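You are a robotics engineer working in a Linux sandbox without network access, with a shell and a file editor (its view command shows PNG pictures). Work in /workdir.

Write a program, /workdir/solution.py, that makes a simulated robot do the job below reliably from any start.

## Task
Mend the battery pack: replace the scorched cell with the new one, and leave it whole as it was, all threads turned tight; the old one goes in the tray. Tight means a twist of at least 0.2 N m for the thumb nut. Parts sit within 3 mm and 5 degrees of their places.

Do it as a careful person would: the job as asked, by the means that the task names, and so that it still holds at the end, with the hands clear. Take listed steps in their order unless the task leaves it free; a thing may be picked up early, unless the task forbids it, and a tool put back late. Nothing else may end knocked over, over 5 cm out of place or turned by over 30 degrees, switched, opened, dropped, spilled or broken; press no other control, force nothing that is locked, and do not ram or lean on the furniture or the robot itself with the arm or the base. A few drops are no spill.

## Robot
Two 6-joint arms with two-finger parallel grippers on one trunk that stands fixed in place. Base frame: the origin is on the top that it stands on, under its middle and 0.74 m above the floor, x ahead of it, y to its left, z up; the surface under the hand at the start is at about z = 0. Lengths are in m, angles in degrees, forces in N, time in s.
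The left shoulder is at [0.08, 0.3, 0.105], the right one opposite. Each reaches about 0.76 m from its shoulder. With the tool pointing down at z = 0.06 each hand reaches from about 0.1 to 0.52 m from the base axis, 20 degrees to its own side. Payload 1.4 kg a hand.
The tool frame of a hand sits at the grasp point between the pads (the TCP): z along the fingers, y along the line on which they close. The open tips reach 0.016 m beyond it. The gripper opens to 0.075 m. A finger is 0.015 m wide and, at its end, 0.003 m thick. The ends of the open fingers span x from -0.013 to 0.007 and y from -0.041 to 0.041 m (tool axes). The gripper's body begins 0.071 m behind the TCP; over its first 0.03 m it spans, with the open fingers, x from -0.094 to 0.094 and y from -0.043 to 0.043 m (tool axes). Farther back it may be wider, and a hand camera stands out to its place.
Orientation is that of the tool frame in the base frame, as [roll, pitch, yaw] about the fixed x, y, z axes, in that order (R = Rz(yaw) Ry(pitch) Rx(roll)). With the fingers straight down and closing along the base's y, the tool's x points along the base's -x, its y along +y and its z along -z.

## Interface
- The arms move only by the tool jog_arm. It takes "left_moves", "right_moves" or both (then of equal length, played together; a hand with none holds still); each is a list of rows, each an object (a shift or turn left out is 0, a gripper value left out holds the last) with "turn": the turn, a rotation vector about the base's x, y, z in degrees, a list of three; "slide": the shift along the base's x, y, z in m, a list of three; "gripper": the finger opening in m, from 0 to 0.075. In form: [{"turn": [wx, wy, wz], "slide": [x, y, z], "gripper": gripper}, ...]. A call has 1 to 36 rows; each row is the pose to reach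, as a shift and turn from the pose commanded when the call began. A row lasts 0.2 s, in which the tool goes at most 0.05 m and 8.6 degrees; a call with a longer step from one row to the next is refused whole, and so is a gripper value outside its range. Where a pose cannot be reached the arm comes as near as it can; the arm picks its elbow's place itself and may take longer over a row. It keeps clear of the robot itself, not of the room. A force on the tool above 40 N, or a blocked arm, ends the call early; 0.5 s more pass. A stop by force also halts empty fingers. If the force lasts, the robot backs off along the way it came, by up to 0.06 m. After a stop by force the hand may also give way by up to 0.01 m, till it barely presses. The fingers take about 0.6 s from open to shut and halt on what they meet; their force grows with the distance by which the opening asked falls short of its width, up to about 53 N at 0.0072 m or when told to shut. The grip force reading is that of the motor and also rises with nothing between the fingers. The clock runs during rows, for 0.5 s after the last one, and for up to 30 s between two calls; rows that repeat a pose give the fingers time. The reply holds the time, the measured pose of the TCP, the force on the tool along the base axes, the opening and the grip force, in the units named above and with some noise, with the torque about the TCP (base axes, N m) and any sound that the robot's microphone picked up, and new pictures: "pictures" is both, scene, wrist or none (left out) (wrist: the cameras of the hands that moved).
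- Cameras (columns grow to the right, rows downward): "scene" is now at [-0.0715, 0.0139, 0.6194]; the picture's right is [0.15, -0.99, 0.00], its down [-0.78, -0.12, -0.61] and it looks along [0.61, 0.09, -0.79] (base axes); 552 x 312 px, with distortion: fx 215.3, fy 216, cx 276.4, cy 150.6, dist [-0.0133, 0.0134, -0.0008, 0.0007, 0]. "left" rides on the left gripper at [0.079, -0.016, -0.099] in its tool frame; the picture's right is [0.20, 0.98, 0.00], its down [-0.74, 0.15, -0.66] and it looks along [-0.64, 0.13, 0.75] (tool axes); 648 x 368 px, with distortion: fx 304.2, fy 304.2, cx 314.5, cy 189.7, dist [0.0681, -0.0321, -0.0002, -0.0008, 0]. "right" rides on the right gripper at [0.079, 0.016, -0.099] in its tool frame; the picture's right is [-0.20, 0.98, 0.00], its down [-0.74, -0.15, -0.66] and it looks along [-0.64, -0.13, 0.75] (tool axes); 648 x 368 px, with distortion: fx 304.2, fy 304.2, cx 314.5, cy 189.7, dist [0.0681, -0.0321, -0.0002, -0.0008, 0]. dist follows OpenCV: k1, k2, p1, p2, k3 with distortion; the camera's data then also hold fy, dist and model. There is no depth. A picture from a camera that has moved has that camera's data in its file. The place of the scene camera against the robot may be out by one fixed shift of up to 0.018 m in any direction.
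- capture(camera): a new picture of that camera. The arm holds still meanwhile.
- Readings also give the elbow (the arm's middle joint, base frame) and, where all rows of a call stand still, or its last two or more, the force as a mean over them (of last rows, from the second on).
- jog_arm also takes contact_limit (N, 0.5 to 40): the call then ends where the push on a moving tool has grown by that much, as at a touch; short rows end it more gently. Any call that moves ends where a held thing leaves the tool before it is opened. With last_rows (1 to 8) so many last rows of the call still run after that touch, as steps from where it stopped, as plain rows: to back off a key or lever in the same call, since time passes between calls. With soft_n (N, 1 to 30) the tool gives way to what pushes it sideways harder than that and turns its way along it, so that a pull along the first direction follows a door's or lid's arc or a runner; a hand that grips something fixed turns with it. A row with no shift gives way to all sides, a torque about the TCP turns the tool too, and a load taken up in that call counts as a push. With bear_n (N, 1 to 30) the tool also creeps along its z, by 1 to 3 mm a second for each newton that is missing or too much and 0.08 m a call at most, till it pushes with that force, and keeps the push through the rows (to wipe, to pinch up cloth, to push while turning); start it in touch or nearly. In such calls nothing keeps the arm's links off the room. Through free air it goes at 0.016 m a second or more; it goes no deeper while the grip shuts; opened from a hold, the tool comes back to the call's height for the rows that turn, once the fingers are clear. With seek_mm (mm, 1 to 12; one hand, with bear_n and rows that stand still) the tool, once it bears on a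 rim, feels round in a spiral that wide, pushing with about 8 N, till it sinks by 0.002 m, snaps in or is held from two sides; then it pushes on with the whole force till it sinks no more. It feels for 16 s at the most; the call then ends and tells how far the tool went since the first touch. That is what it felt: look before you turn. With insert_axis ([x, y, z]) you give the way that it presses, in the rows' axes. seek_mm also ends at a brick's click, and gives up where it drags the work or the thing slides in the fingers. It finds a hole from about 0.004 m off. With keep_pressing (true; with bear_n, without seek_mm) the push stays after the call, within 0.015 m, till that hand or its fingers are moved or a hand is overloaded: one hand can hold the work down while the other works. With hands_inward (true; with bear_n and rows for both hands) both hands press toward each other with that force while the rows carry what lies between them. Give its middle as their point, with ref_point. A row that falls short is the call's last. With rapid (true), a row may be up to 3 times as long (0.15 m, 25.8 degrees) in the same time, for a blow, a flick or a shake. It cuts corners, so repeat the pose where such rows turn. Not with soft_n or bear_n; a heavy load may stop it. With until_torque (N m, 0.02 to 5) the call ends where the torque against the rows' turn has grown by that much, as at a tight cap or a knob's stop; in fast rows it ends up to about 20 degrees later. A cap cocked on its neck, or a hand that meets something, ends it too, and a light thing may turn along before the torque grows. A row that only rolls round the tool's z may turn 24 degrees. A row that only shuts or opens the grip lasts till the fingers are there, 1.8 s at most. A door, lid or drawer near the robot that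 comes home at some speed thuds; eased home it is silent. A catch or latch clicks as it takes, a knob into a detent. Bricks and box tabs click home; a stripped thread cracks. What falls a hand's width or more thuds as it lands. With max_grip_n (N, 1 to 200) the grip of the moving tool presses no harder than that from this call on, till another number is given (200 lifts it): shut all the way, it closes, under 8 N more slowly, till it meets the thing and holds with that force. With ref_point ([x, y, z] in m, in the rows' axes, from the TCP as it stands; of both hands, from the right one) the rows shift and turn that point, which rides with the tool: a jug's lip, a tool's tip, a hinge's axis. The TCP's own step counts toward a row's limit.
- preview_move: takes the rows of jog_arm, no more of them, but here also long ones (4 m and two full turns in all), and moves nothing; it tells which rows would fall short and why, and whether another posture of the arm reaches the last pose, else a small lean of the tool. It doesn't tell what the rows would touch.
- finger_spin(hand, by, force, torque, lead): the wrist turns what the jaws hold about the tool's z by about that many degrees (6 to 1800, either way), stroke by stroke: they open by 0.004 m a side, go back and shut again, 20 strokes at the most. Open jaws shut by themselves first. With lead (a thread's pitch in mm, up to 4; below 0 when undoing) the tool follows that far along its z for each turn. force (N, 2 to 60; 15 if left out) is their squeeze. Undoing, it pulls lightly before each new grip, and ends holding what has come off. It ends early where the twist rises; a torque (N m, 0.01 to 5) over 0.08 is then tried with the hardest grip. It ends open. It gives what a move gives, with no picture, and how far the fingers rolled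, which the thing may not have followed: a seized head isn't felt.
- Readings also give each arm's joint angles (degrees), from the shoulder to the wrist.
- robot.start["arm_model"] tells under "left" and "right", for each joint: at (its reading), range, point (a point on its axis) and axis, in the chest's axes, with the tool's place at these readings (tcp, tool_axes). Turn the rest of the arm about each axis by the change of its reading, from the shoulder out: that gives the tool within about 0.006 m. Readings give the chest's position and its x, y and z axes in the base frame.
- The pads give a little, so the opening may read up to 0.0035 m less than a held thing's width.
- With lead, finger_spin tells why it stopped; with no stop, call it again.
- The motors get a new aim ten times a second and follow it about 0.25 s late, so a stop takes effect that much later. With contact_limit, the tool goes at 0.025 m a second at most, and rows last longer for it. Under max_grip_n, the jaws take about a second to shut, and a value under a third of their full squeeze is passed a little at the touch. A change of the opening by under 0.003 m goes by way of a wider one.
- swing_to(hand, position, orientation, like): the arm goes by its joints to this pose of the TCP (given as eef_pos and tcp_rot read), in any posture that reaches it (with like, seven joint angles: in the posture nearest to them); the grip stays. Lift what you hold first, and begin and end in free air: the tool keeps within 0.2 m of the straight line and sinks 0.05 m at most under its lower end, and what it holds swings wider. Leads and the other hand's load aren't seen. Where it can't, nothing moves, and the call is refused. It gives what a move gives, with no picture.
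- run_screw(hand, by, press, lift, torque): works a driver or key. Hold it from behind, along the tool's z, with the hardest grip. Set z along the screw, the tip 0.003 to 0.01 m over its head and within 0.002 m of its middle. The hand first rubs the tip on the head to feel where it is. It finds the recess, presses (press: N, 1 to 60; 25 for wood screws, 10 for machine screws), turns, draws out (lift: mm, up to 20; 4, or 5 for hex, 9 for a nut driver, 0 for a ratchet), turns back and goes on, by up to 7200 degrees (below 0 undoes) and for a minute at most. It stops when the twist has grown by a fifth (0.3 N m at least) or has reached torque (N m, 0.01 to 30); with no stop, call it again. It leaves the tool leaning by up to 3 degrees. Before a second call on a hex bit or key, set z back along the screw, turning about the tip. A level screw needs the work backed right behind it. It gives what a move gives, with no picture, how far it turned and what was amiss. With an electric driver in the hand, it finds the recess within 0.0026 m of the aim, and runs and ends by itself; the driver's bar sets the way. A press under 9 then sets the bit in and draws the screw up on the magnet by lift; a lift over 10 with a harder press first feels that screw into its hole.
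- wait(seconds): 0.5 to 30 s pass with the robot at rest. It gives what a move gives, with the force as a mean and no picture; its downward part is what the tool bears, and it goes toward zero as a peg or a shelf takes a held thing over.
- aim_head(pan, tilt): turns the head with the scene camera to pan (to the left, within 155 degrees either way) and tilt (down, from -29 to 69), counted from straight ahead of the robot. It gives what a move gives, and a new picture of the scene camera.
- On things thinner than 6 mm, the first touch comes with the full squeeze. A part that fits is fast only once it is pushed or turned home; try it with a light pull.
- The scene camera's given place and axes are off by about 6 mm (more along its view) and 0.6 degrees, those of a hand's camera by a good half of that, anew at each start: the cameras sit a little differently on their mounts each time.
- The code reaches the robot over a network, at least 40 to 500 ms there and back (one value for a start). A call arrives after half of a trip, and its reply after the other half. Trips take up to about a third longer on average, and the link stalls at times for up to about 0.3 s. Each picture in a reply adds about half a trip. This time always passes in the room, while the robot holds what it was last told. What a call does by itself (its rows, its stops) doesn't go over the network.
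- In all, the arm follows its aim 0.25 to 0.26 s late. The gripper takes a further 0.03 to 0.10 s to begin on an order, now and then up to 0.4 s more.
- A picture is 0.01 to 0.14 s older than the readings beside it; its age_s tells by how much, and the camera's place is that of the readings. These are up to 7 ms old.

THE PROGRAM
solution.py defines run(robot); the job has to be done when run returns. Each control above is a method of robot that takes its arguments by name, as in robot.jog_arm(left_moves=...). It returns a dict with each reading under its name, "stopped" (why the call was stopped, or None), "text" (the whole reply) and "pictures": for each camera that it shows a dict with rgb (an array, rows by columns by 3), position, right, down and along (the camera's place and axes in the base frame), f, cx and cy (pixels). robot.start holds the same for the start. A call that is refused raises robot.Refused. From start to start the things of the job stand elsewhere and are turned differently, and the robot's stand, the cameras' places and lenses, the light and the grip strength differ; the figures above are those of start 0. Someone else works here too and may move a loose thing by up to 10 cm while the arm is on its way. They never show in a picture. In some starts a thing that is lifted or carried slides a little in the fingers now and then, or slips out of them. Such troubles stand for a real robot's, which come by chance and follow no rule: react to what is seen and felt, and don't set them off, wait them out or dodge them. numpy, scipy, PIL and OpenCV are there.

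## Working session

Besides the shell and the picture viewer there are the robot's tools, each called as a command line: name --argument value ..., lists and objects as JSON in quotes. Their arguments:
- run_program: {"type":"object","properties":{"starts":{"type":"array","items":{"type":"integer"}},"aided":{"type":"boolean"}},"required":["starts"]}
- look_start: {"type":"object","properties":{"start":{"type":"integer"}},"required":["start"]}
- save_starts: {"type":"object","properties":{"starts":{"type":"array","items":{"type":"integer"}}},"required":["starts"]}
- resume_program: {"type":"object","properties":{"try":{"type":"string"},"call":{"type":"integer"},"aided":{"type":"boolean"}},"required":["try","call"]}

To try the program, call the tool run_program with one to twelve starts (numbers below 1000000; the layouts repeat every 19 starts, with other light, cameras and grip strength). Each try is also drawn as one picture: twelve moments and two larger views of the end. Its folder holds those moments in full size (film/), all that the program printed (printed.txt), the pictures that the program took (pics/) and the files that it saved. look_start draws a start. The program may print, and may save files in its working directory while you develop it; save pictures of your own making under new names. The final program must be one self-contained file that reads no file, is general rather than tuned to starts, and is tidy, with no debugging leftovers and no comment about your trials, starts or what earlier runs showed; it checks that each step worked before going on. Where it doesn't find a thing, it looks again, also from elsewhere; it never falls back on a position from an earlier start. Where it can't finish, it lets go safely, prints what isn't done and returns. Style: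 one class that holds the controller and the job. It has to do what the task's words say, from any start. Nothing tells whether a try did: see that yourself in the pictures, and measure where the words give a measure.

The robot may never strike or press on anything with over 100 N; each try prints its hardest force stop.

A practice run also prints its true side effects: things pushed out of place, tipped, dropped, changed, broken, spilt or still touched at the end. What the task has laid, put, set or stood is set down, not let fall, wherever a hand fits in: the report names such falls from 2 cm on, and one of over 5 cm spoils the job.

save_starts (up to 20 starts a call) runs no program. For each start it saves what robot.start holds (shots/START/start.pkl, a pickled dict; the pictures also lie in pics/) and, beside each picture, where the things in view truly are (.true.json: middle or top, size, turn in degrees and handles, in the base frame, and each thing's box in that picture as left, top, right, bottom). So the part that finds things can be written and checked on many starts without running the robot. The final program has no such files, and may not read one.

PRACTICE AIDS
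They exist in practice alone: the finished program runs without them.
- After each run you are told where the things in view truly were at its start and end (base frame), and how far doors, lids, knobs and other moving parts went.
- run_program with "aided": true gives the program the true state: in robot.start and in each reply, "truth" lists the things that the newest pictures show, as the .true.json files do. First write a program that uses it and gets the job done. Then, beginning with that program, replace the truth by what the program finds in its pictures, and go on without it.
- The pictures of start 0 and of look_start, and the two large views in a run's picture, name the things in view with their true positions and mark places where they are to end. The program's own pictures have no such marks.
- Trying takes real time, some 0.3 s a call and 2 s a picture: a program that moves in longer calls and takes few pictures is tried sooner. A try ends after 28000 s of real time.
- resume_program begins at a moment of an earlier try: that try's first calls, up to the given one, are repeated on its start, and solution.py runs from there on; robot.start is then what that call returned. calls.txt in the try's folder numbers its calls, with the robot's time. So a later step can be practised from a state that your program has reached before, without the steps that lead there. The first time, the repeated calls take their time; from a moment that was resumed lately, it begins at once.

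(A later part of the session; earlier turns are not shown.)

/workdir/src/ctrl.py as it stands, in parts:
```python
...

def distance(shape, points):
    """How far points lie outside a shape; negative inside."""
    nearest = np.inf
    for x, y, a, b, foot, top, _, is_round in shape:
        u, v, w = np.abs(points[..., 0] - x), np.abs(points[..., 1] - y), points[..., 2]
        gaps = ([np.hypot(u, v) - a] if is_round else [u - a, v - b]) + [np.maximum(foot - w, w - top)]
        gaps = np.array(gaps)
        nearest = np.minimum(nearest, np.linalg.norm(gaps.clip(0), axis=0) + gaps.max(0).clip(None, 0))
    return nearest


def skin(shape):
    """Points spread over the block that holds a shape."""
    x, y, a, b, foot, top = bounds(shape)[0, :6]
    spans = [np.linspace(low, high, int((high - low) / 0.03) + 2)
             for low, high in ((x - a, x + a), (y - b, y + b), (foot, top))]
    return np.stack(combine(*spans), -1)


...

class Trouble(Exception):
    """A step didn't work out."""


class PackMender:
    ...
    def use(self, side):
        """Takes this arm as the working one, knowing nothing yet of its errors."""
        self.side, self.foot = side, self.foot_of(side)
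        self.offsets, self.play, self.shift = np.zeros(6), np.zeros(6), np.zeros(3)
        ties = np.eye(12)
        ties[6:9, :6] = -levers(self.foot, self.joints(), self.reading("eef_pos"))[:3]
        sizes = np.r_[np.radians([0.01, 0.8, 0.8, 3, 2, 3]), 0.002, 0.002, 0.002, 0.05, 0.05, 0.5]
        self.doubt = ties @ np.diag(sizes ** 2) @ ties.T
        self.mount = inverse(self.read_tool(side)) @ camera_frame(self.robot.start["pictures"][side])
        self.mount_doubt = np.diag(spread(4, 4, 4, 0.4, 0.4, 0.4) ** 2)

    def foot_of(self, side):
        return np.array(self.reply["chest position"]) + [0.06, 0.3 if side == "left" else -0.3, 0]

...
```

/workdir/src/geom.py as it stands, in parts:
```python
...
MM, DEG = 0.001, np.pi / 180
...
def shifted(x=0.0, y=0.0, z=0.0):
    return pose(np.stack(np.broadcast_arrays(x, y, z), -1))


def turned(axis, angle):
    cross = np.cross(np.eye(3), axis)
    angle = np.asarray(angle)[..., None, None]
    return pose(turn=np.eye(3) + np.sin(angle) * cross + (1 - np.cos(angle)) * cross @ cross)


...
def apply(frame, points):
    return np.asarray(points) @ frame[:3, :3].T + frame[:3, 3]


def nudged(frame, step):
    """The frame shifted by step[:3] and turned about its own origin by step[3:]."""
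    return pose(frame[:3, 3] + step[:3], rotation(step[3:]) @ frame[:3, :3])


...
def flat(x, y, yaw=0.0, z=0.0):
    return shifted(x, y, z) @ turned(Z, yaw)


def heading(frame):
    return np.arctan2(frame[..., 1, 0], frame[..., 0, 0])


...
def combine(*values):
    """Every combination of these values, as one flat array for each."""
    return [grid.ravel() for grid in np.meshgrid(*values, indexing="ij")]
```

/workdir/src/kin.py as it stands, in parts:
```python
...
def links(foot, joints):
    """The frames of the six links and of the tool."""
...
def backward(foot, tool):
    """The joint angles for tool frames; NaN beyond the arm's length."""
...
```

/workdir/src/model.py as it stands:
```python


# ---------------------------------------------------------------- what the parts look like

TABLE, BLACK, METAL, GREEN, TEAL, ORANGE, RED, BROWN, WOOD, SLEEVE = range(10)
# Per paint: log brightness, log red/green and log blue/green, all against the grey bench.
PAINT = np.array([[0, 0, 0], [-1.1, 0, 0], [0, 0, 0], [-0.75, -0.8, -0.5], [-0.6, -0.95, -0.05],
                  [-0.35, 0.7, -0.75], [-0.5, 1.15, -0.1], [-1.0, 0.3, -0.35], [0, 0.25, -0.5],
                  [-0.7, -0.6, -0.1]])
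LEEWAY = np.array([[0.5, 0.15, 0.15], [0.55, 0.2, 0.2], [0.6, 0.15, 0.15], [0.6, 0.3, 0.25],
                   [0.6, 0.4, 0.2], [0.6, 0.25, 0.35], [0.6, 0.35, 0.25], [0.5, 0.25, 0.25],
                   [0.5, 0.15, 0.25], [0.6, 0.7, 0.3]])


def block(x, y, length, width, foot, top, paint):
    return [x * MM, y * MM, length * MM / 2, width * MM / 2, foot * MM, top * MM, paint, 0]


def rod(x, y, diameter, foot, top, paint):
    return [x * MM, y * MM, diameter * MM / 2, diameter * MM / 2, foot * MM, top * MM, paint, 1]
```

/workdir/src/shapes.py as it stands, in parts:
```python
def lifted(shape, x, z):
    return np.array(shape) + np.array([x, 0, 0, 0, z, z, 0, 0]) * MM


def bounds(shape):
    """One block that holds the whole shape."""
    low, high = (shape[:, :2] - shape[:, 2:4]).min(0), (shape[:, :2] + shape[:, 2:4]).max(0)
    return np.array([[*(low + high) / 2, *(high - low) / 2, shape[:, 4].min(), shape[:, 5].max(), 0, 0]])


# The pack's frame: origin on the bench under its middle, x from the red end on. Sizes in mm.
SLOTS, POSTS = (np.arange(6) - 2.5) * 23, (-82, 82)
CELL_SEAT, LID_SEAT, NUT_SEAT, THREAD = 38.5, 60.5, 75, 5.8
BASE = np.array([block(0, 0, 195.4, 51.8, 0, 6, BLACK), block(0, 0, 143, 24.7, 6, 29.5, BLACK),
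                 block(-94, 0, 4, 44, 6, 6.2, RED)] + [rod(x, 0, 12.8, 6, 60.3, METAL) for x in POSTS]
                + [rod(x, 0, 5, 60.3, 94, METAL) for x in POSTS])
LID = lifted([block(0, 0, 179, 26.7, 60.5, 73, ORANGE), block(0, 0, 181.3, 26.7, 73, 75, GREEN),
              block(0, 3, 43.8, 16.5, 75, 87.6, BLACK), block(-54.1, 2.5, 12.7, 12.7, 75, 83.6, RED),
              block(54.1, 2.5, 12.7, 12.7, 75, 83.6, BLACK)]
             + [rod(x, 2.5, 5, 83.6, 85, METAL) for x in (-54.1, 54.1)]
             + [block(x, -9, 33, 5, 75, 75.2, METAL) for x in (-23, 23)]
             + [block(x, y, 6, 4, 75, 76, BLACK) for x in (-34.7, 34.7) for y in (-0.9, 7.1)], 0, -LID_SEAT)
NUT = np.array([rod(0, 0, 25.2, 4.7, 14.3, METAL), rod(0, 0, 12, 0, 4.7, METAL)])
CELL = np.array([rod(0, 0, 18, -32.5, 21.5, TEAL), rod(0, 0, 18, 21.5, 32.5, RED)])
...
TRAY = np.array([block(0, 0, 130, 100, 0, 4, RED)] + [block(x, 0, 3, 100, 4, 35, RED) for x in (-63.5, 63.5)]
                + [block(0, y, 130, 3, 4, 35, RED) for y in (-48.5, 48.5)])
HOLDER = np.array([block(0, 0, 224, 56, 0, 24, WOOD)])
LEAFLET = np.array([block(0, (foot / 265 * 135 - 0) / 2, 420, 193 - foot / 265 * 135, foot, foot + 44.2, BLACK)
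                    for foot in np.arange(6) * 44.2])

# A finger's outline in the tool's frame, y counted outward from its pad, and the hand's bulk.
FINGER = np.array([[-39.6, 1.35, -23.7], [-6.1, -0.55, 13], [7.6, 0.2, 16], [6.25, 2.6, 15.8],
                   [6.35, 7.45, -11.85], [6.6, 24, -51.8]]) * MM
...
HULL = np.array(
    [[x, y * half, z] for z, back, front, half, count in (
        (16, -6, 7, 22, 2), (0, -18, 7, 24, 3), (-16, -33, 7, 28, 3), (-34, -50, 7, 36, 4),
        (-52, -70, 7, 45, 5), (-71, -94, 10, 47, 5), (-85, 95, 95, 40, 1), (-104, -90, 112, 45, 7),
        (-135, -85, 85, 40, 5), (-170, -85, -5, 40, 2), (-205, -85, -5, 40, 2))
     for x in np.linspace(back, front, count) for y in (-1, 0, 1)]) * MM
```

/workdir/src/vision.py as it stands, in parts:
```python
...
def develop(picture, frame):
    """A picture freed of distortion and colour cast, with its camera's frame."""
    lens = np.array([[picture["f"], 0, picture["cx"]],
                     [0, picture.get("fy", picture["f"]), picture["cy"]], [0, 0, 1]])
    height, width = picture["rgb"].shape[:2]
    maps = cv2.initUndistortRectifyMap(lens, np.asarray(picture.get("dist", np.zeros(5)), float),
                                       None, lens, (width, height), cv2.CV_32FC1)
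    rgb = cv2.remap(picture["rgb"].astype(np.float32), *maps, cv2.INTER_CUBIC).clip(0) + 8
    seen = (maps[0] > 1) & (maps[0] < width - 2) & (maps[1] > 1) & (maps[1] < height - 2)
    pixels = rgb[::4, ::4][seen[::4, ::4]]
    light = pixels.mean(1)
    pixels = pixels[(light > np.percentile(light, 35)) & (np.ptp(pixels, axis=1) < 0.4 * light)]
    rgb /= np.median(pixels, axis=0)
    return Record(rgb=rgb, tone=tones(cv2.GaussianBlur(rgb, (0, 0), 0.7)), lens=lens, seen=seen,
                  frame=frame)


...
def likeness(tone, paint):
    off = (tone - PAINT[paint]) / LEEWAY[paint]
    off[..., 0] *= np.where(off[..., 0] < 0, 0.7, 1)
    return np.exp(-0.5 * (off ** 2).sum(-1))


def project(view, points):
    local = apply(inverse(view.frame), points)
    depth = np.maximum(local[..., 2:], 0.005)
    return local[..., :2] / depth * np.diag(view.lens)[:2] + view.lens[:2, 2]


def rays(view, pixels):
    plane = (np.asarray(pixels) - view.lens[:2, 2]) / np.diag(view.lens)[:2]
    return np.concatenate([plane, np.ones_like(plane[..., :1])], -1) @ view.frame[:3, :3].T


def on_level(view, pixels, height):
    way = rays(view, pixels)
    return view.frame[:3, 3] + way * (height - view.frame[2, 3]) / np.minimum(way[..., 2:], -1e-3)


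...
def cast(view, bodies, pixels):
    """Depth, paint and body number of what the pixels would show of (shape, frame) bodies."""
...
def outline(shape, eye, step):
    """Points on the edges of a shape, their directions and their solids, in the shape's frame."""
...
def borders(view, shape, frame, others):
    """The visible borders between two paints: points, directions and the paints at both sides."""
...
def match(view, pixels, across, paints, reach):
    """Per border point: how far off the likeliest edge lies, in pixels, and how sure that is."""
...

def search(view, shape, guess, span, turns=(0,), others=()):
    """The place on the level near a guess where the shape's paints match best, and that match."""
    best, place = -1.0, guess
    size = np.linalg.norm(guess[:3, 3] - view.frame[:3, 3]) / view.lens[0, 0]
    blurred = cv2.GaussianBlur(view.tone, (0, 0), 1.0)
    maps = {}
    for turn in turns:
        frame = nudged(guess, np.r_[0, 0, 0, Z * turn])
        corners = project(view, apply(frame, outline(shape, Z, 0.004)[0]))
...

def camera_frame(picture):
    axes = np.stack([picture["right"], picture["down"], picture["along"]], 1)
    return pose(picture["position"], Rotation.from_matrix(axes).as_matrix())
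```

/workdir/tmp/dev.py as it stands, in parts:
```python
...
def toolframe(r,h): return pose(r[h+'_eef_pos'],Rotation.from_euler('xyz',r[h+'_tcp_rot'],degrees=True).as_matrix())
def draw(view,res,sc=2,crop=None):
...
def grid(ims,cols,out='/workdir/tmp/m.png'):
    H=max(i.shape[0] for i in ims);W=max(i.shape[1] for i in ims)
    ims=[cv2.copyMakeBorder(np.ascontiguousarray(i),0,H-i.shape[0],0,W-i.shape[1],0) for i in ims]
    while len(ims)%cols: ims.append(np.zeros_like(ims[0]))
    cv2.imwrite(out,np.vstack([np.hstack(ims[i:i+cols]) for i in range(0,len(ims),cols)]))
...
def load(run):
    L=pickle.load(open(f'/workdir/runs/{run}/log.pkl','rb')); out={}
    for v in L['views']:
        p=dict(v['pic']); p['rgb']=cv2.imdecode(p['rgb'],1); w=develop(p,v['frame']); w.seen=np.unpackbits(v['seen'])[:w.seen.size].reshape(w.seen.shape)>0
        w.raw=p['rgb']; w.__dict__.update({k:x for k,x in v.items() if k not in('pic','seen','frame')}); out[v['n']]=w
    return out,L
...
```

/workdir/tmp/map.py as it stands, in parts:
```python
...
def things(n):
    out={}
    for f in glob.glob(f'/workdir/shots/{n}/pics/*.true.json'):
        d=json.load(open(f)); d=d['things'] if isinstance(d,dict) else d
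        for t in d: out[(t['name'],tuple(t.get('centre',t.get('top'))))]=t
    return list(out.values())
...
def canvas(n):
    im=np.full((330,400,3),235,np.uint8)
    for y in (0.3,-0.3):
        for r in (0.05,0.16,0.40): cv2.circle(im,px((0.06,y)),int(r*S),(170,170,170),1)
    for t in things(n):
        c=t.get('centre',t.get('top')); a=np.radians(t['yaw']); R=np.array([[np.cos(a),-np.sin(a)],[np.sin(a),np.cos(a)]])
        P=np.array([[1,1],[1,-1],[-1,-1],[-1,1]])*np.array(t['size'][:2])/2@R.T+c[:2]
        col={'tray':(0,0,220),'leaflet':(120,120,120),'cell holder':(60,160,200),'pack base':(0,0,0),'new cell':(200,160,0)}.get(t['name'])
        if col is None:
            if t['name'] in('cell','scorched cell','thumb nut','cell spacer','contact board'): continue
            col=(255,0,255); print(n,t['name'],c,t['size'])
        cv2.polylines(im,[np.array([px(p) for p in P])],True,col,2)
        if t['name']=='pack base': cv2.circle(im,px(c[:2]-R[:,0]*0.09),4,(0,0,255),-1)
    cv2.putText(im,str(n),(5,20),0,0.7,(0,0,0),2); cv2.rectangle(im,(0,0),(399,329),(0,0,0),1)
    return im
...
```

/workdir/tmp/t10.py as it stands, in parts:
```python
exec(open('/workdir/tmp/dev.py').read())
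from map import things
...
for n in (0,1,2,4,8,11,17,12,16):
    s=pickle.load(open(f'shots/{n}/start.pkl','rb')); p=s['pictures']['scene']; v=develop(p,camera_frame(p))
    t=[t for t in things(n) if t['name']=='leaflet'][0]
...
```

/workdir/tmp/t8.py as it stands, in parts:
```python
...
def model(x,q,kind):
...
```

View /workdir/tmp/m.png

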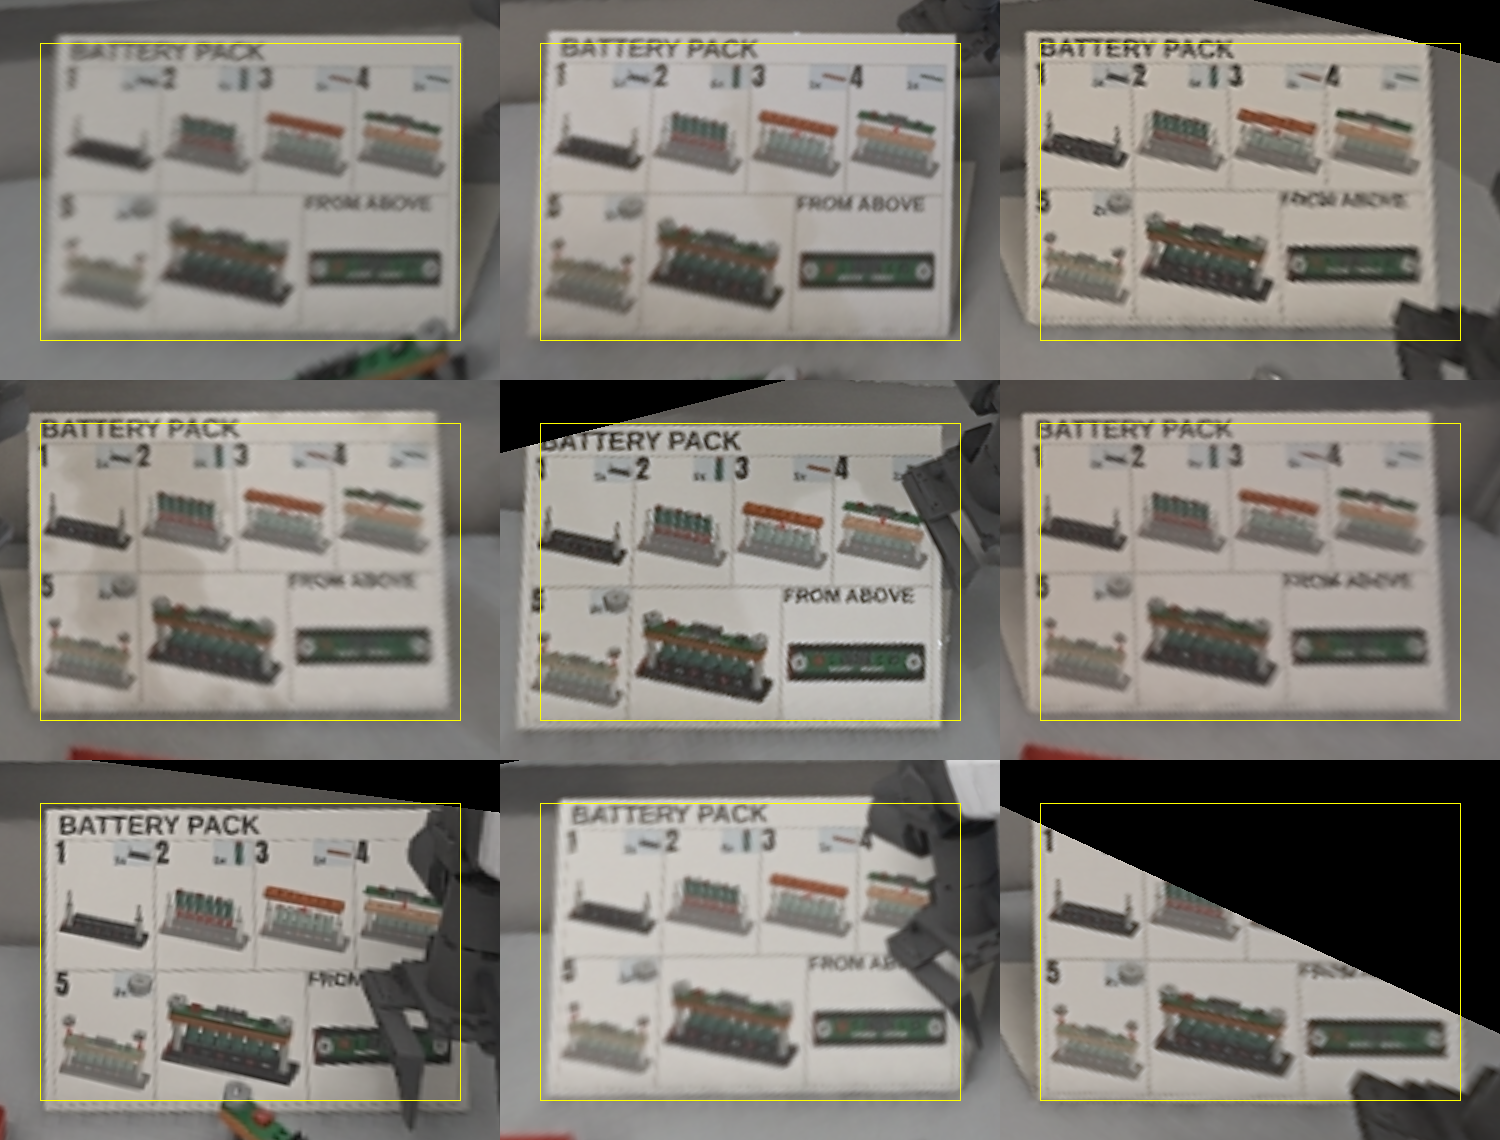

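```bash
cd /workdir; python3 - <<'E'
p='src/model.py'; s=open(p).read()
s=s.replace("TABLE, BLACK, METAL, GREEN, TEAL, ORANGE, RED, BROWN, WOOD, SLEEVE = range(10)","TABLE, BLACK, METAL, GREEN, TEAL, ORANGE, RED, BROWN, WOOD, SLEEVE, PAPER = range(11)")
s=s.replace("[-0.7, -0.6, -0.1]])","[-0.7, -0.6, -0.1], [0.3, 0.04, -0.05]])").replace("[0.6, 0.7, 0.3]])","[0.6, 0.7, 0.3], [0.25, 0.1, 0.1]])")
open(p,'w').write(s)
p='src/shapes.py'; s=open(p).read()
a=s.index("LEAFLET = "); b=s.index("\n# A finger's outline")
s=s[:a]+'''LEAFLET = np.array([block(0, 148, 420, 297, -4, 0, PAPER)] + [block(*print_, 0, 0.1, BLACK) for print_ in (
    (-28, 70, 112, 44), (122, 67, 132, 34), (-149, 184, 80, 14), (-48, 210, 54, 22))])
LEANING = turned(X, 63 * DEG)
'''+s[b:]
s=s.replace("HOLDER = np.array([block(0, 0, 224, 56, 0, 24, WOOD)])","HOLDER = np.array([block(0, 0, 224, 56, 0, 4, WOOD), block(0, 0, 216, 32, 4, 24, WOOD)])")
open(p,'w').write(s)
p='src/vision.py'; s=open(p).read()
a=s.index("def search("); b=s.index("def camera_frame")
s=s[:a]+'''def evidence(view, paint):
    """Per pixel: how much it looks like this paint; for bare metal, like an edge."""
    if paint not in view.maps:
        if paint == METAL:
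            steep = ndimage.gaussian_gradient_magnitude(view.tone[..., 0], 1.0)
            value = cv2.GaussianBlur(steep / (steep + 0.025), (0, 0), 1.0)
        else:
            value = likeness(view.tone, paint)
        view.maps[paint] = value
    return np.pad(np.where(view.seen, view.maps[paint], 0.25), 1, constant_values=0.25)


def search(view, shape, guess, span, turns=(0,), others=()):
    """The place on the level near a guess where the shape matches best, and that match."""
    best, place = -1.0, guess
    size = np.linalg.norm(guess[:3, 3] - view.frame[:3, 3]) / view.lens[0, 0]
    maps = {paint: evidence(view, paint) for paint in {TABLE, METAL, *shape[:, 6].astype(int)}}
    for turn in turns:
        frame = nudged(guess, np.r_[0, 0, 0, Z * turn])
        corners = project(view, apply(frame, skin(shape)))
        low, high = corners.min(0) - 4, corners.max(0) + 4
        pixels = low + np.random.default_rng(0).random((1200, 2)) * (high - low)
        depth, paint, owner = cast(view, [(shape, frame)] + list(others), pixels)
        points = view.frame[:3, 3] + rays(view, pixels) * depth[:, None]
        points[owner < 0] = on_level(view, pixels[owner < 0], 0)
        groups = {p: points[(paint == p) & (owner <= 0)][:60] for p in maps}
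        if (shape[:, 6] == METAL).all():
            groups = {METAL: apply(frame, borders(view, shape, frame, others).points)}
        else:
            del groups[METAL]
        centre = np.zeros(3)
        for reach, step in ((span, 3 * size), (3 * size, size)):
            axis = np.arange(-np.ceil(reach / step), np.ceil(reach / step) + 1) * step
            shifts = centre + np.stack(combine(axis, axis, [0]), -1)
            score, weight = np.zeros(len(shifts)), 1e-6
            for p, group in groups.items():
                if len(group) > 2:
                    at = project(view, group + shifts[:, None]) + 1.5
                    at = at.clip(0, np.array(maps[p].shape[::-1]) - 1).astype(int)
                    score += maps[p][at[..., 1], at[..., 0]].mean(1) * len(group) ** 0.5
                    weight += len(group) ** 0.5
            centre = shifts[score.argmax()]
        if score.max() / weight > best:
            best, place = score.max() / weight, nudged(frame, np.r_[centre, 0, 0, 0])
    return place, best


def scan(view, shape, paint, rests):
    """The best match in the whole picture, tried at blobs of one paint, in each way of resting."""
    height = (rests[0][2, 3] + shape[shape[:, 6] == paint][0, 4:6].mean() * rests[0][2, 2])
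    rows, columns = np.indices(view.seen.shape)
    ground = on_level(view, np.stack([columns, rows], -1), height)
    near = view.seen & (ground[..., 0] > 0) & (np.hypot(ground[..., 0], ground[..., 1]) < 0.8)
    size = np.linalg.norm(np.median(ground[near], axis=0) - view.frame[:3, 3]) / view.lens[0, 0]
    width = 2 * bounds(shape)[0, 3]
    blobs = cv2.GaussianBlur(evidence(view, paint)[1:-1, 1:-1] * near, (0, 0), max(1.5, 0.35 * width / size))
    peaks = np.argwhere((blobs == ndimage.maximum_filter(blobs, 15)) & (blobs > 0.3 * blobs.max()))
    found = [(np.eye(4), 0.0)]
    for row, column in sorted(peaks, key=lambda peak: -blobs[tuple(peak)])[:4]:
        for rest in rests:
            turns = [0] if shape[:, 7].all() and abs(rest[2, 2]) > 0.9 else np.arange(0, 360, 15) * DEG
            guess = shifted(*ground[row, column, :2]) @ rest
            found.append(search(view, shape, guess, 0.012 + 0.6 * bounds(shape)[0, 2], turns))
    place, score = max(found, key=lambda match: match[1])
    return search(view, shape, place, 0.006, np.arange(-9, 10, 3) * DEG) if score else found[0]


def hide(view, points, margin=1):
    """Masks out the part of a picture that these points enclose."""
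    hull = cv2.convexHull(np.rint(project(view, points).clip(-5000, 5000)).astype(np.int32))
    hidden = cv2.fillConvexPoly(np.zeros(view.seen.shape, np.uint8), hull, 1)
    view.seen = view.seen & (cv2.dilate(hidden, np.ones((2 * margin + 1,) * 2)) == 0)


'''+s[b:]
s=s.replace("""lens=lens, seen=seen,
                  frame=frame)""","""lens=lens, seen=seen,
                  frame=frame, maps={})""")
open(p,'w').write(s)
p='src/ctrl.py'; s=open(p).read()
a=s.index("def distance("); b=s.index("class Trouble")
helpers=s[a:b]; s=s[:a]+s[b:]; open(p,'w').write(s)
p='src/shapes.py'; s=open(p).read(); a=s.index("# The pack's frame"); open(p,'w').write(s[:a]+helpers+s[a:])
E
cat > tmp/t11.py <<'E'
exec(open('/workdir/tmp/dev.py').read())
from map import things
PACK=np.vstack([BASE,lifted(LID,0,LID_SEAT)]+[lifted(NUT,x,NUT_SEAT) for x in POSTS]+[[rod(x,0,18,29.5,61,SLEEVE)] for x in SLOTS])
def hide_arms(v,s):
    ball=np.stack(combine([-1,1],[-1,1],[-1,1]),-1)*0.036
    for side,y in(('left',.3),('right',-.3)):
        foot=np.array(s['chest position'])+[0.06,y,0]; fr=links(foot,backward(foot,toolframe(s,side)))
        P=[foot*[1,1,0]]+[f[:3,3] for f in fr[1:5]]+[apply(fr[6],[-0.044,0,-0.11])]
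        for a,b in zip(P,P[1:]): hide(v,np.vstack([a+ball,b+ball]))
        hide(v,apply(fr[6],HULL[(HULL[:,2]>-0.11)&(HULL[:,0]<0.02)]))
ims=[]
def dr(im,v,shape,F,col):
    px=project(v,apply(F,outline(shape,Z,0.008)[0]))
    for p in px: cv2.circle(im,(int(p[0]),int(p[1])),0,col,-1)
for n in map(int,sys.argv[1:]):
    s=pickle.load(open(f'shots/{n}/start.pkl','rb')); p=s['pictures']['scene']; v=develop(p,camera_frame(p)); hide_arms(v,s); t0=time.time()
    T={t['name']:t for t in things(n) if 'centre' in t and (t['name']!='cell' or t['centre'][2]<0.035)}
    im=draw(v,[],1)[::-1,::-1].copy(); out=[]
    def rep(name,F,sc,shape,sym,off=0):
        t=T.get(name); dr(im,v,shape,F,(0,255,255))
        if t is None: out.append(name+' none'); return
        c=apply(flat(*t['centre'][:2],t['yaw']*DEG),[0,off,0]); d=(F[:2,3]-c[:2])*1000; a=(heading(F)/DEG-t['yaw']+sym/2)%sym-sym/2
        out.append('%s %.2f (%3.0f %3.0f %3.0f)%s'%(name[:4],sc,*d,a,'**' if np.hypot(*d)>40 or abs(a)>12 else '  '))
    F,sc=search(v,LEAFLET,flat(0.55,0,-np.pi/2)@LEANING,0.35,np.arange(-80,81,8)*DEG); F,sc=search(v,LEAFLET,F,0.015,np.arange(-6,7,2)*DEG); rep('leaflet',F,sc,LEAFLET,360,-0.0965)
    hide(v,apply(F,skin(LEAFLET)[skin(LEAFLET)[:,1]>0.02]),0)
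    for name,shape,paint,rest,sym in(('tray',TRAY,RED,np.eye(4),180),('pack base',PACK,GREEN,np.eye(4),180),('cell holder',HOLDER,WOOD,np.eye(4),180),('cell',CELL,TEAL,shifted(z=0.0325),1e-6)):
        F,sc=scan(v,shape,paint,[rest]); rep(name,F,sc,shape,sym)
        if name!='cell holder': hide(v,apply(F,outline(shape,Z,0.008)[0]),0)
    print('%2d'%n,' '.join(out),'%.0fs'%(time.time()-t0),flush=True); cv2.putText(im,str(n),(5,20),0,0.7,(255,255,0),2); ims.append(im)
grid(ims[:20],4,'/workdir/tmp/m%s.png'%('' if int(sys.argv[1])<19 else '2'))
E
(python3 tmp/t11.py $(seq 0 18) > tmp/a.txt 2>&1 & python3 tmp/t11.py $(seq 19 37) > tmp/b.txt 2>&1; wait); cat tmp/a.txt tmp/b.txt
```

```text
 0 leaf 0.64 ( 17   5   1)   tray 0.62 ( -1  -8 -18)** pack 0.50 (  6  -2  -0)   cell 0.49 ( 84 -197 -36)** cell 0.35 (-30 -29  -0)** 2s
 1 leaf 0.65 (  5  14   6)   tray 0.52 (-46 -44 -30)** pack 0.47 (  9   6   1)   cell 0.54 (  3  14   0)   cell 0.41 ( 14   9   0)   2s
 2 leaf 0.60 (  5  22  -2)   tray 0.75 ( 14  18  -6)   pack 0.51 (  4  18   1)   cell 0.75 ( 12  22   0)   cell 0.40 (  8  16  -0)   1s
 3 leaf 0.66 (-28  19   1)   tray 0.77 ( -8   5  -3)   pack 0.46 (-10  10  -0)   cell 0.75 (-16  10   3)   cell 0.43 (-16   8  -0)   1s
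 4 leaf 0.61 (164  90 -124)** tray 0.75 (  1  12  -5)   pack 0.42 (-11  -6 -22)** cell 0.64 ( 22  -7  -3)   cell 0.40 (  1  10  -0)   1s
 5 leaf 0.60 (-68  14 114)** tray 0.80 ( 10 -14  -3)   pack 0.51 (  3 -16   2)   cell 0.69 ( 28  -4  -6)   cell 0.30 (-213 -582   0)** 2s
 6 leaf 0.62 (140 307 -124)** tray 0.76 ( 24  -2  -9)   pack 0.49 ( 13  -3   3)   cell 0.73 ( 16   1  -3)   cell 0.44 ( 12  -1   0)   2s
 7 leaf 0.72 (  1   4   3)   tray 0.79 (  1  17  -3)   pack 0.46 ( -1 -14   4)   cell 0.81 ( -3  12   0)   cell 0.43 ( -1  12  -0)   1s
 8 leaf 0.64 (-49 -247 101)** tray 0.74 ( -2  13  10)   pack 0.54 (  0  15  -2)   cell 0.60 (-20  -8  -3)   cell 0.54 (-10  18  -0)   2s
 9 leaf 0.65 (  1   4   2)   tray 0.75 ( -2   5  -2)   pack 0.40 (-70  55 -54)** cell 0.64 ( 26 -11   0)   cell 0.40 (  3   7   0)   2s
10 leaf 0.51 (173 118 -112)** tray 0.61 (  4  -5 -10)   pack 0.39 (-21 -18 -28)** cell 0.60 ( 34 -47   0)** cell 0.34 ( -0  -4  -0)   2s
11 leaf 0.62 ( 17  -7   2)   tray 0.78 ( -0   9  -2)   pack 0.41 ( 24 -11 -25)** cell 0.78 (  1  14   0)   cell 0.38 ( -4  13   0)   1s
12 leaf 0.63 ( 45  44 -32)** tray 0.80 ( 11  -4  -9)   pack 0.54 (  3  -6  -0)   cell 0.58 (-40 -57   3)** cell 0.47 (  5  -6  -0)   2s
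13 leaf 0.68 ( -5  15   0)   tray 0.80 (  7   8   0)   pack 0.44 ( -8   1   4)   cell 0.80 ( -6   8   3)   cell 0.46 ( -8   4   0)   2s
14 leaf 0.55 (-15   5   6)   tray 0.61 (  3   5  -4)   pack 0.42 ( 29 -62 -42)** cell 0.71 (  3   1  -3)   cell 0.41 (  2  11   0)   2s
15 leaf 0.64 (  0 285 -124)** tray 0.72 ( 16  -3  -1)   pack 0.47 ( 13  -5  -0)   cell 0.76 ( 16  -2   3)   cell 0.49 ( 15  -5  -0)   2s
16 leaf 0.56 (  5 270 -111)** tray 0.78 (  2   3  -6)   pack 0.53 ( -8   1  -2)   cell 0.76 ( -3   6   3)   cell 0.48 ( -2   2  -0)   2s
17 leaf 0.61 ( 24 154 -26)** tray 0.78 (-12  -5   9)   pack 0.56 (-17  -1   0)   cell 0.70 (-14   0   0)   cell 0.53 (-11  -4   0)   2s
18 leaf 0.66 (-57  11 105)** tray 0.78 ( 28  -2   0)   pack 0.37 ( 64 -91 -77)** cell 0.59 (  1 -24  -6)   cell 0.50 ( 14  -4   0)   2s
19 leaf 0.70 ( 12   9  -1)   tray 0.77 ( 10   4   6)   pack 0.52 (  7   9  -0)   cell 0.51 (-135 -107 -27)** cell 0.35 (-414 -457   0)** 2s
20 leaf 0.63 (  7  -8   4)   tray 0.53 (-47 -62 -12)** pack 0.50 ( -2 -19   1)   cell 0.52 (-136 -106 -15)** cell 0.36 ( -8 -25   0)   1s
21 leaf 0.60 (134 297 -108)** tray 0.77 (  3  -0  -9)   pack 0.50 ( -2  -5   1)   cell 0.74 (  1  -1   0)   cell 0.40 ( -2  -5  -0)   2s
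22 leaf 0.68 ( 26 274 -105)** tray 0.79 (  2   6  -3)   pack 0.49 ( -2   6  -0)   cell 0.73 ( 11 -14  -3)   cell 0.51 (  1   6  -0)   2s
23 leaf 0.64 (-38 254 -122)** tray 0.79 (  9 -10  -5)   pack 0.42 (-22 -11 -19)** cell 0.77 (  8  -4   3)   cell 0.41 ( -1  -7  -0)   1s
24 leaf 0.68 (122 -27 106)** tray 0.79 (  1   8  -9)   pack 0.57 ( -3   9   2)   cell 0.65 ( 26  21  -6)   cell 0.50 ( -4   8   0)   2s
25 leaf 0.68 (-35  -1   4)   tray 0.80 (-12  -9  -9)   pack 0.46 (-20  -5  -0)   cell 0.79 (-16  -3   3)   cell 0.39 (-18   2   0)   1s
26 leaf 0.60 (-11  -4  -1)   tray 0.77 (  5   3  -9)   pack 0.47 ( -7  -1  -2)   cell 0.79 ( -8   5   0)   cell 0.44 ( -2   4  -0)   1s
27 leaf 0.60 (-67 -256  95)** tray 0.73 ( -5  13   4)   pack 0.43 (-87  23 -29)** cell 0.50 ( 10   4  -9)   cell 0.40 ( -2   7  -0)   2s
28 leaf 0.57 ( -3   4   2)   tray 0.74 (-12  13  -5)   pack 0.42 (-10  16   0)   cell 0.69 ( -9  15   0)   cell 0.41 ( -8  18   0)   2s
29 leaf 0.65 (-13   1   2)   tray 0.75 (-12   8   5)   pack 0.48 ( -4   3   2)   cell 0.80 ( -7  -3   0)   cell 0.45 (-11   8  -0)   2s
30 leaf 0.67 ( -6  13  -2)   tray 0.79 (-11  10  -2)   pack 0.38 (-92  56 -34)** cell 0.75 (  8  -1  -3)   cell 0.33 ( 13 480   0)** 2s
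31 leaf 0.66 (-167 -186 124)** tray 0.79 ( -7  10  -9)   pack 0.52 (-14  12  -0)   cell 0.62 ( -4  -1  -9)   cell 0.48 (-10  11  -0)   2s
32 leaf 0.63 (-30  18   2)   tray 0.76 (  1   1   3)   pack 0.44 ( -6   3   7)   cell 0.81 ( -8   5   0)   cell 0.43 ( -4   3   0)   2s
33 leaf 0.64 ( -5  -9   0)   tray 0.73 ( -3 -10   2)   pack 0.52 ( -0  -8  -0)   cell 0.76 ( -6   3   0)   cell 0.44 (  0  -6   0)   2s
34 leaf 0.64 (-32 268 -128)** tray 0.69 ( 13  -7   8)   pack 0.49 (  6  -2   3)   cell 0.78 (  0  -3   0)   cell 0.51 (  7  -4  -0)   2s
35 leaf 0.70 (  5   8   5)   tray 0.80 (  3   5   0)   pack 0.50 (  2   2   1)   cell 0.77 (  3   1   0)   cell 0.46 (  2   5  -0)   2s
36 leaf 0.66 (-79 -17  74)** tray 0.74 (  4   3  -3)   pack 0.45 (  4  -2   0)   cell 0.72 (  3  -2   3)   cell 0.47 (  0  -3   0)   1s
37 leaf 0.63 (-99 -71 107)** tray 0.80 ( 16   5  -6)   pack 0.43 (  2   4   1)   cell 0.59 ( 13  -2  -9)   cell 0.47 ( -0   5   0)   2s
```

```bash
cd /workdir; python3 - <<'E'
p='src/vision.py'; s=open(p).read()
a=s.index("def evidence("); b=s.index("def hide(")
s=s[:a]+'''def edginess(view):
    steep = ndimage.gaussian_gradient_magnitude(view.tone[..., 0], 1.0)
    return cv2.GaussianBlur(steep / (steep + 0.03), (0, 0), 1.0)


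def template(view, shape, frame, others):
    """Points on a shape and round it, evenly shared among the paints, with the look they should have."""
    corners = project(view, apply(frame, skin(shape))).clip(-200, 850)
    step = max(1, np.ptp(corners, axis=0).prod() ** 0.5 / 40)
    low, high = corners.min(0) - 3 * step, corners.max(0) + 3 * step
    pixels = np.stack(np.meshgrid(*(np.arange(a, b, step) for a, b in zip(low, high))), -1)
    depth, paint, owner = (a.reshape(pixels.shape[:2])
                           for a in cast(view, [(shape, frame), *others], pixels.reshape(-1, 2)))
    depth = np.where(owner < 0, ndimage.minimum_filter(np.where(owner == 0, depth, 9), 7), depth)
    points = view.frame[:3, 3] + rays(view, pixels) * depth[..., None]
    groups = [np.random.default_rng(0).permutation(points[(paint == p) & (owner <= 0) & (depth < 9)])[:60]
              for p in range(len(PAINT))]
    if (shape[:, 6] == METAL).all():
        groups = [groups[TABLE], apply(frame, borders(view, shape, frame, others).points)]
    looks = np.eye(2, 1, -1) if len(groups) == 2 else PAINT * HUES
    return np.vstack(groups), np.repeat(looks, list(map(len, groups)), axis=0)


def search(view, shape, guess, span, turns=(0,), others=()):
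    """The place on the level near a guess where the shape matches best, and that match, up to 1."""
    best, place = 0.0, guess
    size = np.linalg.norm(guess[:3, 3] - view.frame[:3, 3]) / view.lens[0, 0]
    image = edginess(view)[..., None] if (shape[:, 6] == METAL).all() else view.tone * HUES
    image = np.pad(np.dstack([image, np.ones(view.seen.shape)]) * view.seen[..., None],
                   ((1, 1), (1, 1), (0, 0))).astype(np.float32)
    for turn in turns:
        frame = nudged(guess, np.r_[0, 0, 0, Z * turn])
        points, wanted = template(view, shape, frame, others)
        if len(points) < 20:
            continue
        wanted[:, 0] -= wanted[:, 0].mean()
        centre = np.zeros(3)
        for reach, step in ((span, 3 * size), (2 * size, size)):
            axis = np.arange(-np.ceil(reach / step), np.ceil(reach / step) + 1) * step
            shifts = centre + np.stack(combine(axis, axis, [0]), -1)
            at = (project(view, points + shifts[:, None]) + 1.5).clip(0, np.array(image.shape[1::-1]) - 1)
            values = image[at[..., 1].astype(int), at[..., 0].astype(int)]
            got, seen = values[..., :-1], values[..., -1]
            got[..., 0] -= seen * (got[..., 0].sum(1) / (seen.sum(1) + 1e-6))[:, None]
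            score = 2 * (got * wanted).sum((1, 2)) / ((got ** 2).sum((1, 2))
                                                      + (0.4 + 0.6 * seen) @ (wanted ** 2).sum(1) + 1e-6)
            centre = shifts[score.argmax()]
        if score.max() > best:
            best, place = score.max(), nudged(frame, np.r_[centre, 0, 0, 0])
    return place, best


def scan(view, shape, paint, rests):
    """The best match in the whole picture, tried at blobs of one paint, in each way of resting."""
    height = rests[0][2, 3] + shape[shape[:, 6] == paint][0, 4:6].mean() * rests[0][2, 2]
    ground = on_level(view, np.dstack(np.indices(view.seen.shape)[::-1]), height)
    near = view.seen & (ground[..., 0] > 0) & (np.hypot(ground[..., 0], ground[..., 1]) < 0.8)
    size = np.linalg.norm(np.median(ground[near], axis=0) - view.frame[:3, 3]) / view.lens[0, 0]
    blobs = near * (edginess(view) if paint == METAL else likeness(view.tone, paint))
    blobs = cv2.GaussianBlur(blobs, (0, 0), max(1.5, 0.7 * bounds(shape)[0, 3] / size))
    peaks = np.argwhere((blobs == ndimage.maximum_filter(blobs, 15)) & (blobs > 0.3 * blobs.max()))
    found = [(np.eye(4), 0.0)]
    for row, column in sorted(peaks, key=lambda peak: -blobs[tuple(peak)])[:5]:
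        for rest in rests:
            turns = [0] if shape[:, 7].all() and abs(rest[2, 2]) > 0.9 else np.arange(0, 360, 15) * DEG
            guess = shifted(*ground[row, column, :2]) @ rest
            found.append(search(view, shape, guess, 0.02 + 0.6 * bounds(shape)[0, 2], turns))
    place, score = max(found, key=lambda match: match[1])
    return search(view, shape, place, 0.006, np.arange(-9, 10, 3) * DEG) if score else found[0]


'''+s[b:]
s=s.replace("frame=frame, maps={})","frame=frame)")
s=s.replace('''def hide(view, points, margin=1):
    """Masks out the part of a picture that these points enclose."""''','''def hide(view, points, margin=1, grey=False):
    """Masks out the part of a picture that these points enclose, or only what is grey in it."""''')
s=s.replace('''    view.seen = view.seen & (cv2.dilate(hidden, np.ones((2 * margin + 1,) * 2)) == 0)''','''    hidden = cv2.dilate(hidden, np.ones((2 * margin + 1,) * 2)) > 0
    view.seen = view.seen & ~(hidden & (np.abs(view.tone[..., 1:]).sum(-1) < (0.2 if grey else 9)))''')
open(p,'w').write(s)
p='src/model.py'; s=open(p).read()
s=s.replace("\n\n\ndef block","\nHUES = np.array([1, 1.5, 1.5])\n\n\ndef block")
open(p,'w').write(s)
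p='tmp/t11.py'; s=open(p).read()
s=s.replace("b+ball]))","b+ball]),grey=True)").replace("0.02)]))","0.02)]),grey=True)").replace("hide(v,apply(F,outline(shape,Z,0.008)[0]),0)","hide(v,apply(F,outline(shape,Z,0.008)[0]),1)").replace("name[:4]","name[-4:]")
open(p,'w').write(s)
E
(python3 tmp/t11.py $(seq 0 18) > tmp/a.txt 2>&1 & python3 tmp/t11.py $(seq 19 37) > tmp/b.txt 2>&1; wait); cat tmp/a.txt tmp/b.txt
```

```text
 0 flet 0.62 (-89 -333 135)** tray 0.92 (  6  -4   0)   base 0.61 (  6  -1  -0)   lder 0.63 (-31 -45   9)** cell 0.48 ( -1  -9  -0)   4s
 1 flet 0.53 (-36 -377  20)** tray 0.82 ( 14   4  12)   base 0.60 (  9   6   1)   lder 0.77 (  7   1   0)   cell 0.64 ( 10   6   0)   4s
 2 flet 0.63 ( -2  17   0)   tray 0.95 ( 14  12   3)   base 0.70 (  4  18   1)   lder 0.86 ( 12  13   3)   cell 0.55 (  8  16  -0)   4s
 3 flet 0.64 (-23   6  -1)   tray 0.94 (-11   5   3)   base 0.55 (-14   6  -0)   lder 0.86 (-10   0  -3)   cell 0.59 (-16   5  -0)   4s
 4 flet 0.55 (-85 -223  16)** tray 0.96 ( -2   9   1)   base 0.28 (130 253 -34)** lder 0.82 ( 19  -8   0)   cell 0.57 ( -2  10  -0)   5s
 5 flet 0.64 ( -1 -28   0)   tray 0.95 (  2 -22  -6)   base 0.60 (  4 -17  -1)   lder 0.80 (  7 -24  -6)   cell 0.61 (  7 -15   0)   3s
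 6 flet 0.67 ( 17  -6   2)   tray 0.96 ( 14  -5  -3)   base 0.60 ( 13  -7  -0)   lder 0.85 ( 19  -7   0)   cell 0.64 ( 12  -4   0)   4s
 7 flet 0.66 ( -6  13   1)   tray 0.94 (  1  10   3)   base 0.56 ( -1  11  -2)   lder 0.87 (  0  12   3)   cell 0.58 ( -1  12  -0)   3s
 8 flet 0.65 ( -5  21  -1)   tray 0.91 (  1  20   4)   base 0.70 (  3  18   1)   lder 0.76 (-10  14   0)   cell 0.74 ( -6  18  -0)   4s
 9 flet 0.61 (-247 -174  32)** tray 0.97 (  6   2  -2)   base 0.41 (  2  -7 -12)   lder 0.81 (  1   5   0)   cell 0.56 (  3   4   0)   6s
10 flet 0.59 ( -1  -2   0)   tray 0.91 (  4  -5  -1)   base 0.61 ( -1  -6   2)   lder 0.86 ( 14 -25   0)   cell 0.54 ( -0  -8  -0)   3s
11 flet 0.58 ( -2  13   0)   tray 0.96 ( -4  12   1)   base 0.54 ( -2  14  -1)   lder 0.88 ( -1  11  -3)   cell 0.61 ( -4  13   0)   3s
12 flet 0.54 (106 381 -38)** tray 0.92 ( -0  -8   0)   base 0.67 (  3  -6  -0)   lder 0.76 ( -6 -18   6)   cell 0.60 (  2  -6  -0)   5s
13 flet 0.69 ( -9   4   0)   tray 0.94 (  4   5   9)   base 0.56 ( -8   1  -2)   lder 0.86 ( -6   5   0)   cell 0.65 ( -8   1   0)   3s
14 flet 0.64 (  3   5   2)   tray 0.95 (  3  11   2)   base 0.65 ( -0   7   0)   lder 0.87 (  3   9  -3)   cell 0.62 ( -0   8   0)   5s
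15 flet 0.67 (  7   2   2)   tray 0.95 ( 12  -7   2)   base 0.64 ( 16  -5  -0)   lder 0.82 ( 11   1   0)   cell 0.68 ( 12  -5  -0)   5s
16 flet 0.65 ( -9   4  -1)   tray 0.93 ( -7   3   3)   base 0.69 ( -8   1  -2)   lder 0.82 ( -2   6   3)   cell 0.68 ( -8   2  -0)   5s
17 flet 0.63 (-21  -4   0)   tray 0.92 (-18  -8   3)   base 0.70 (-17  -4   0)   lder 0.71 (-14 -11  -3)   cell 0.70 (-14  -7   0)   5s
18 flet 0.64 ( 12 -14   3)   tray 0.93 ( 18  -5  -3)   base 0.68 ( 16  -4   1)   lder 0.72 ( 18  -7  -3)   cell 0.66 ( 14  -4   0)   5s
19 flet 0.55 (-109 -308 127)** tray 0.92 (  6   0   0)   base 0.57 (  5   6  -0)   lder 0.62 (  3  -9  -3)   cell 0.52 ( 10   2  -0)   4s
20 flet 0.69 ( -8 -23   0)   tray 0.73 (-21 -31  21)** base 0.57 ( -2 -19  -2)   lder 0.69 (  2 -23   3)   cell 0.60 ( -5 -25   0)   4s
21 flet 0.69 ( -2 -10   0)   tray 0.93 (  0  -3   3)   base 0.69 ( -2  -5   1)   lder 0.87 (  1  -9   0)   cell 0.55 (  1  -8  -0)   4s
22 flet 0.66 ( -6   5   1)   tray 0.94 ( -0   4   3)   base 0.61 ( -0   7  -0)   lder 0.83 (  1   3   0)   cell 0.69 ( -2   6  -0)   5s
23 flet 0.65 (  5 -15   0)   tray 0.97 ( -2 -10  -8)   base 0.55 (  6 -15  -1)   lder 0.88 (  8 -10   0)   cell 0.61 (  3 -10  -0)   4s
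24 flet 0.66 ( -7   7   0)   tray 0.92 ( -6   8  -3)   base 0.63 ( -4   6  -1)   lder 0.77 (-15  -2   0)   cell 0.67 ( -4   8   0)   4s
25 flet 0.61 (-30  -5   4)   tray 0.94 (-16  -9   0)   base 0.55 (-20  -5  -0)   lder 0.89 (-19  -3   3)   cell 0.56 (-18  -4   0)   2s
26 flet 0.61 ( -7  -8   3)   tray 0.93 ( -7  -7   6)   base 0.63 ( -7  -1  -2)   lder 0.85 ( -2  -0  -3)   cell 0.63 ( -2   4  -0)   4s
27 flet 0.60 (-28 -294 107)** tray 0.92 (  3   5  -5)   base 0.65 ( -2   9  -2)   lder 0.71 (  2   6   3)   cell 0.60 ( -2   7  -0)   3s
28 flet 0.48 (-189 -174  32)** tray 0.95 ( -9  16   1)   base 0.47 ( -6  16   0)   lder 0.86 ( -6  12  -3)   cell 0.56 ( -8  15   0)   4s
29 flet 0.50 (-259 -195  34)** tray 0.95 (-16   5  -1)   base 0.34 (  4  25  17)** lder 0.87 ( -7  -3   0)   cell 0.45 (-12   7  -0)   5s
30 flet 0.55 (-85 -196  34)** tray 0.95 (-14  16  -2)   base 0.28 (117 209 -46)** lder 0.85 (-14  16   0)   cell 0.73 (-12  14   0)   6s
31 flet 0.61 (-17   8   2)   tray 0.94 (-10  10  -9)   base 0.72 (-13  10  -0)   lder 0.77 (-14  12   6)   cell 0.63 (-15   8  -0)   5s
32 flet 0.67 (-16   0   2)   tray 0.93 ( -2  -8   6)   base 0.52 (-10   3   1)   lder 0.86 (  0  -6  -3)   cell 0.55 (-10   3   0)   4s
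33 flet 0.71 ( -6  -4   0)   tray 0.96 (  0  -8  -7)   base 0.69 ( -0  -8   0)   lder 0.84 ( -8   1   0)   cell 0.62 ( -2  -6   0)   4s
34 flet 0.70 (  6   1   2)   tray 0.96 ( 10  -4   5)   base 0.64 (  5  -4  -0)   lder 0.83 (  4  -2  -3)   cell 0.72 (  2  -4  -0)   4s
35 flet 0.64 (  6   4   1)   tray 0.93 (  6   5  -3)   base 0.69 (  2   2   1)   lder 0.85 (  6  -2   3)   cell 0.63 ( -1   5  -0)   5s
36 flet 0.63 (  2  -4   2)   tray 0.93 ( 11  -1  -3)   base 0.64 (  3  -2   0)   lder 0.78 (  3  -9  -3)   cell 0.65 (  0  -3   0)   3s
37 flet 0.58 ( 12   6  -1)   tray 0.92 (  9   2  -6)   base 0.70 (  3   3   1)   lder 0.72 (  3   1   6)   cell 0.65 (  3   2   0)   4s
```

```bash
cd /workdir; python3 - <<'E'
p='tmp/t11.py'; s=open(p).read()
a=s.index("    F,sc=search(v,LEAFLET,flat"); b=s.index("    for name,shape")
leaf=s[a:b]; s=s[:a]+s[b:]
s=s.replace("        F,sc=scan(","        if name=='cell':\n"+''.join('        '+l+'\n' for l in leaf.rstrip('\n').split('\n'))+"        F,sc=scan(").replace("if name!='cell holder': hide","if 1: hide")
open(p,'w').write(s)
p='src/shapes.py'; s=open(p).read()
s=s.replace("(-48, 210, 54, 22))])","(-48, 210, 54, 22))]\n                   + [block(55, 212, 74, 14, 0, 0.1, ORANGE)])")
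open(p,'w').write(s)
E
(python3 tmp/t11.py $(seq 0 18) > tmp/a.txt 2>&1 & python3 tmp/t11.py $(seq 19 37) > tmp/b.txt 2>&1; wait); cat tmp/a.txt tmp/b.txt | grep '\*\*'; cat tmp/a.txt tmp/b.txt | grep -o 'flet ....' | sort | tr '\n' ' ' | sed 's/flet //g'
```

```text
 0 tray 0.92 (  6  -4   0)   base 0.61 (  6  -1  -0)   lder 0.63 (-31 -45   9)** flet 0.56 (  6  -3  -1)   cell 0.48 ( -1  -9  -0)   4s
20 tray 0.73 (-21 -31  21)** base 0.57 ( -2 -19  -2)   lder 0.69 (  2 -23   3)   flet 0.68 (  2 -20  -2)   cell 0.60 ( -5 -25   0)   4s
0.56 0.58 0.58 0.58 0.59 0.60 0.61 0.61 0.62 0.63 0.64 0.64 0.64 0.64 0.64 0.64 0.64 0.65 0.65 0.66 0.66 0.66 0.66 0.66 0.66 0.66 0.66 0.67 0.68 0.68 0.68 0.68 0.68 0.69 0.69 0.70 0.70 0.71 
```

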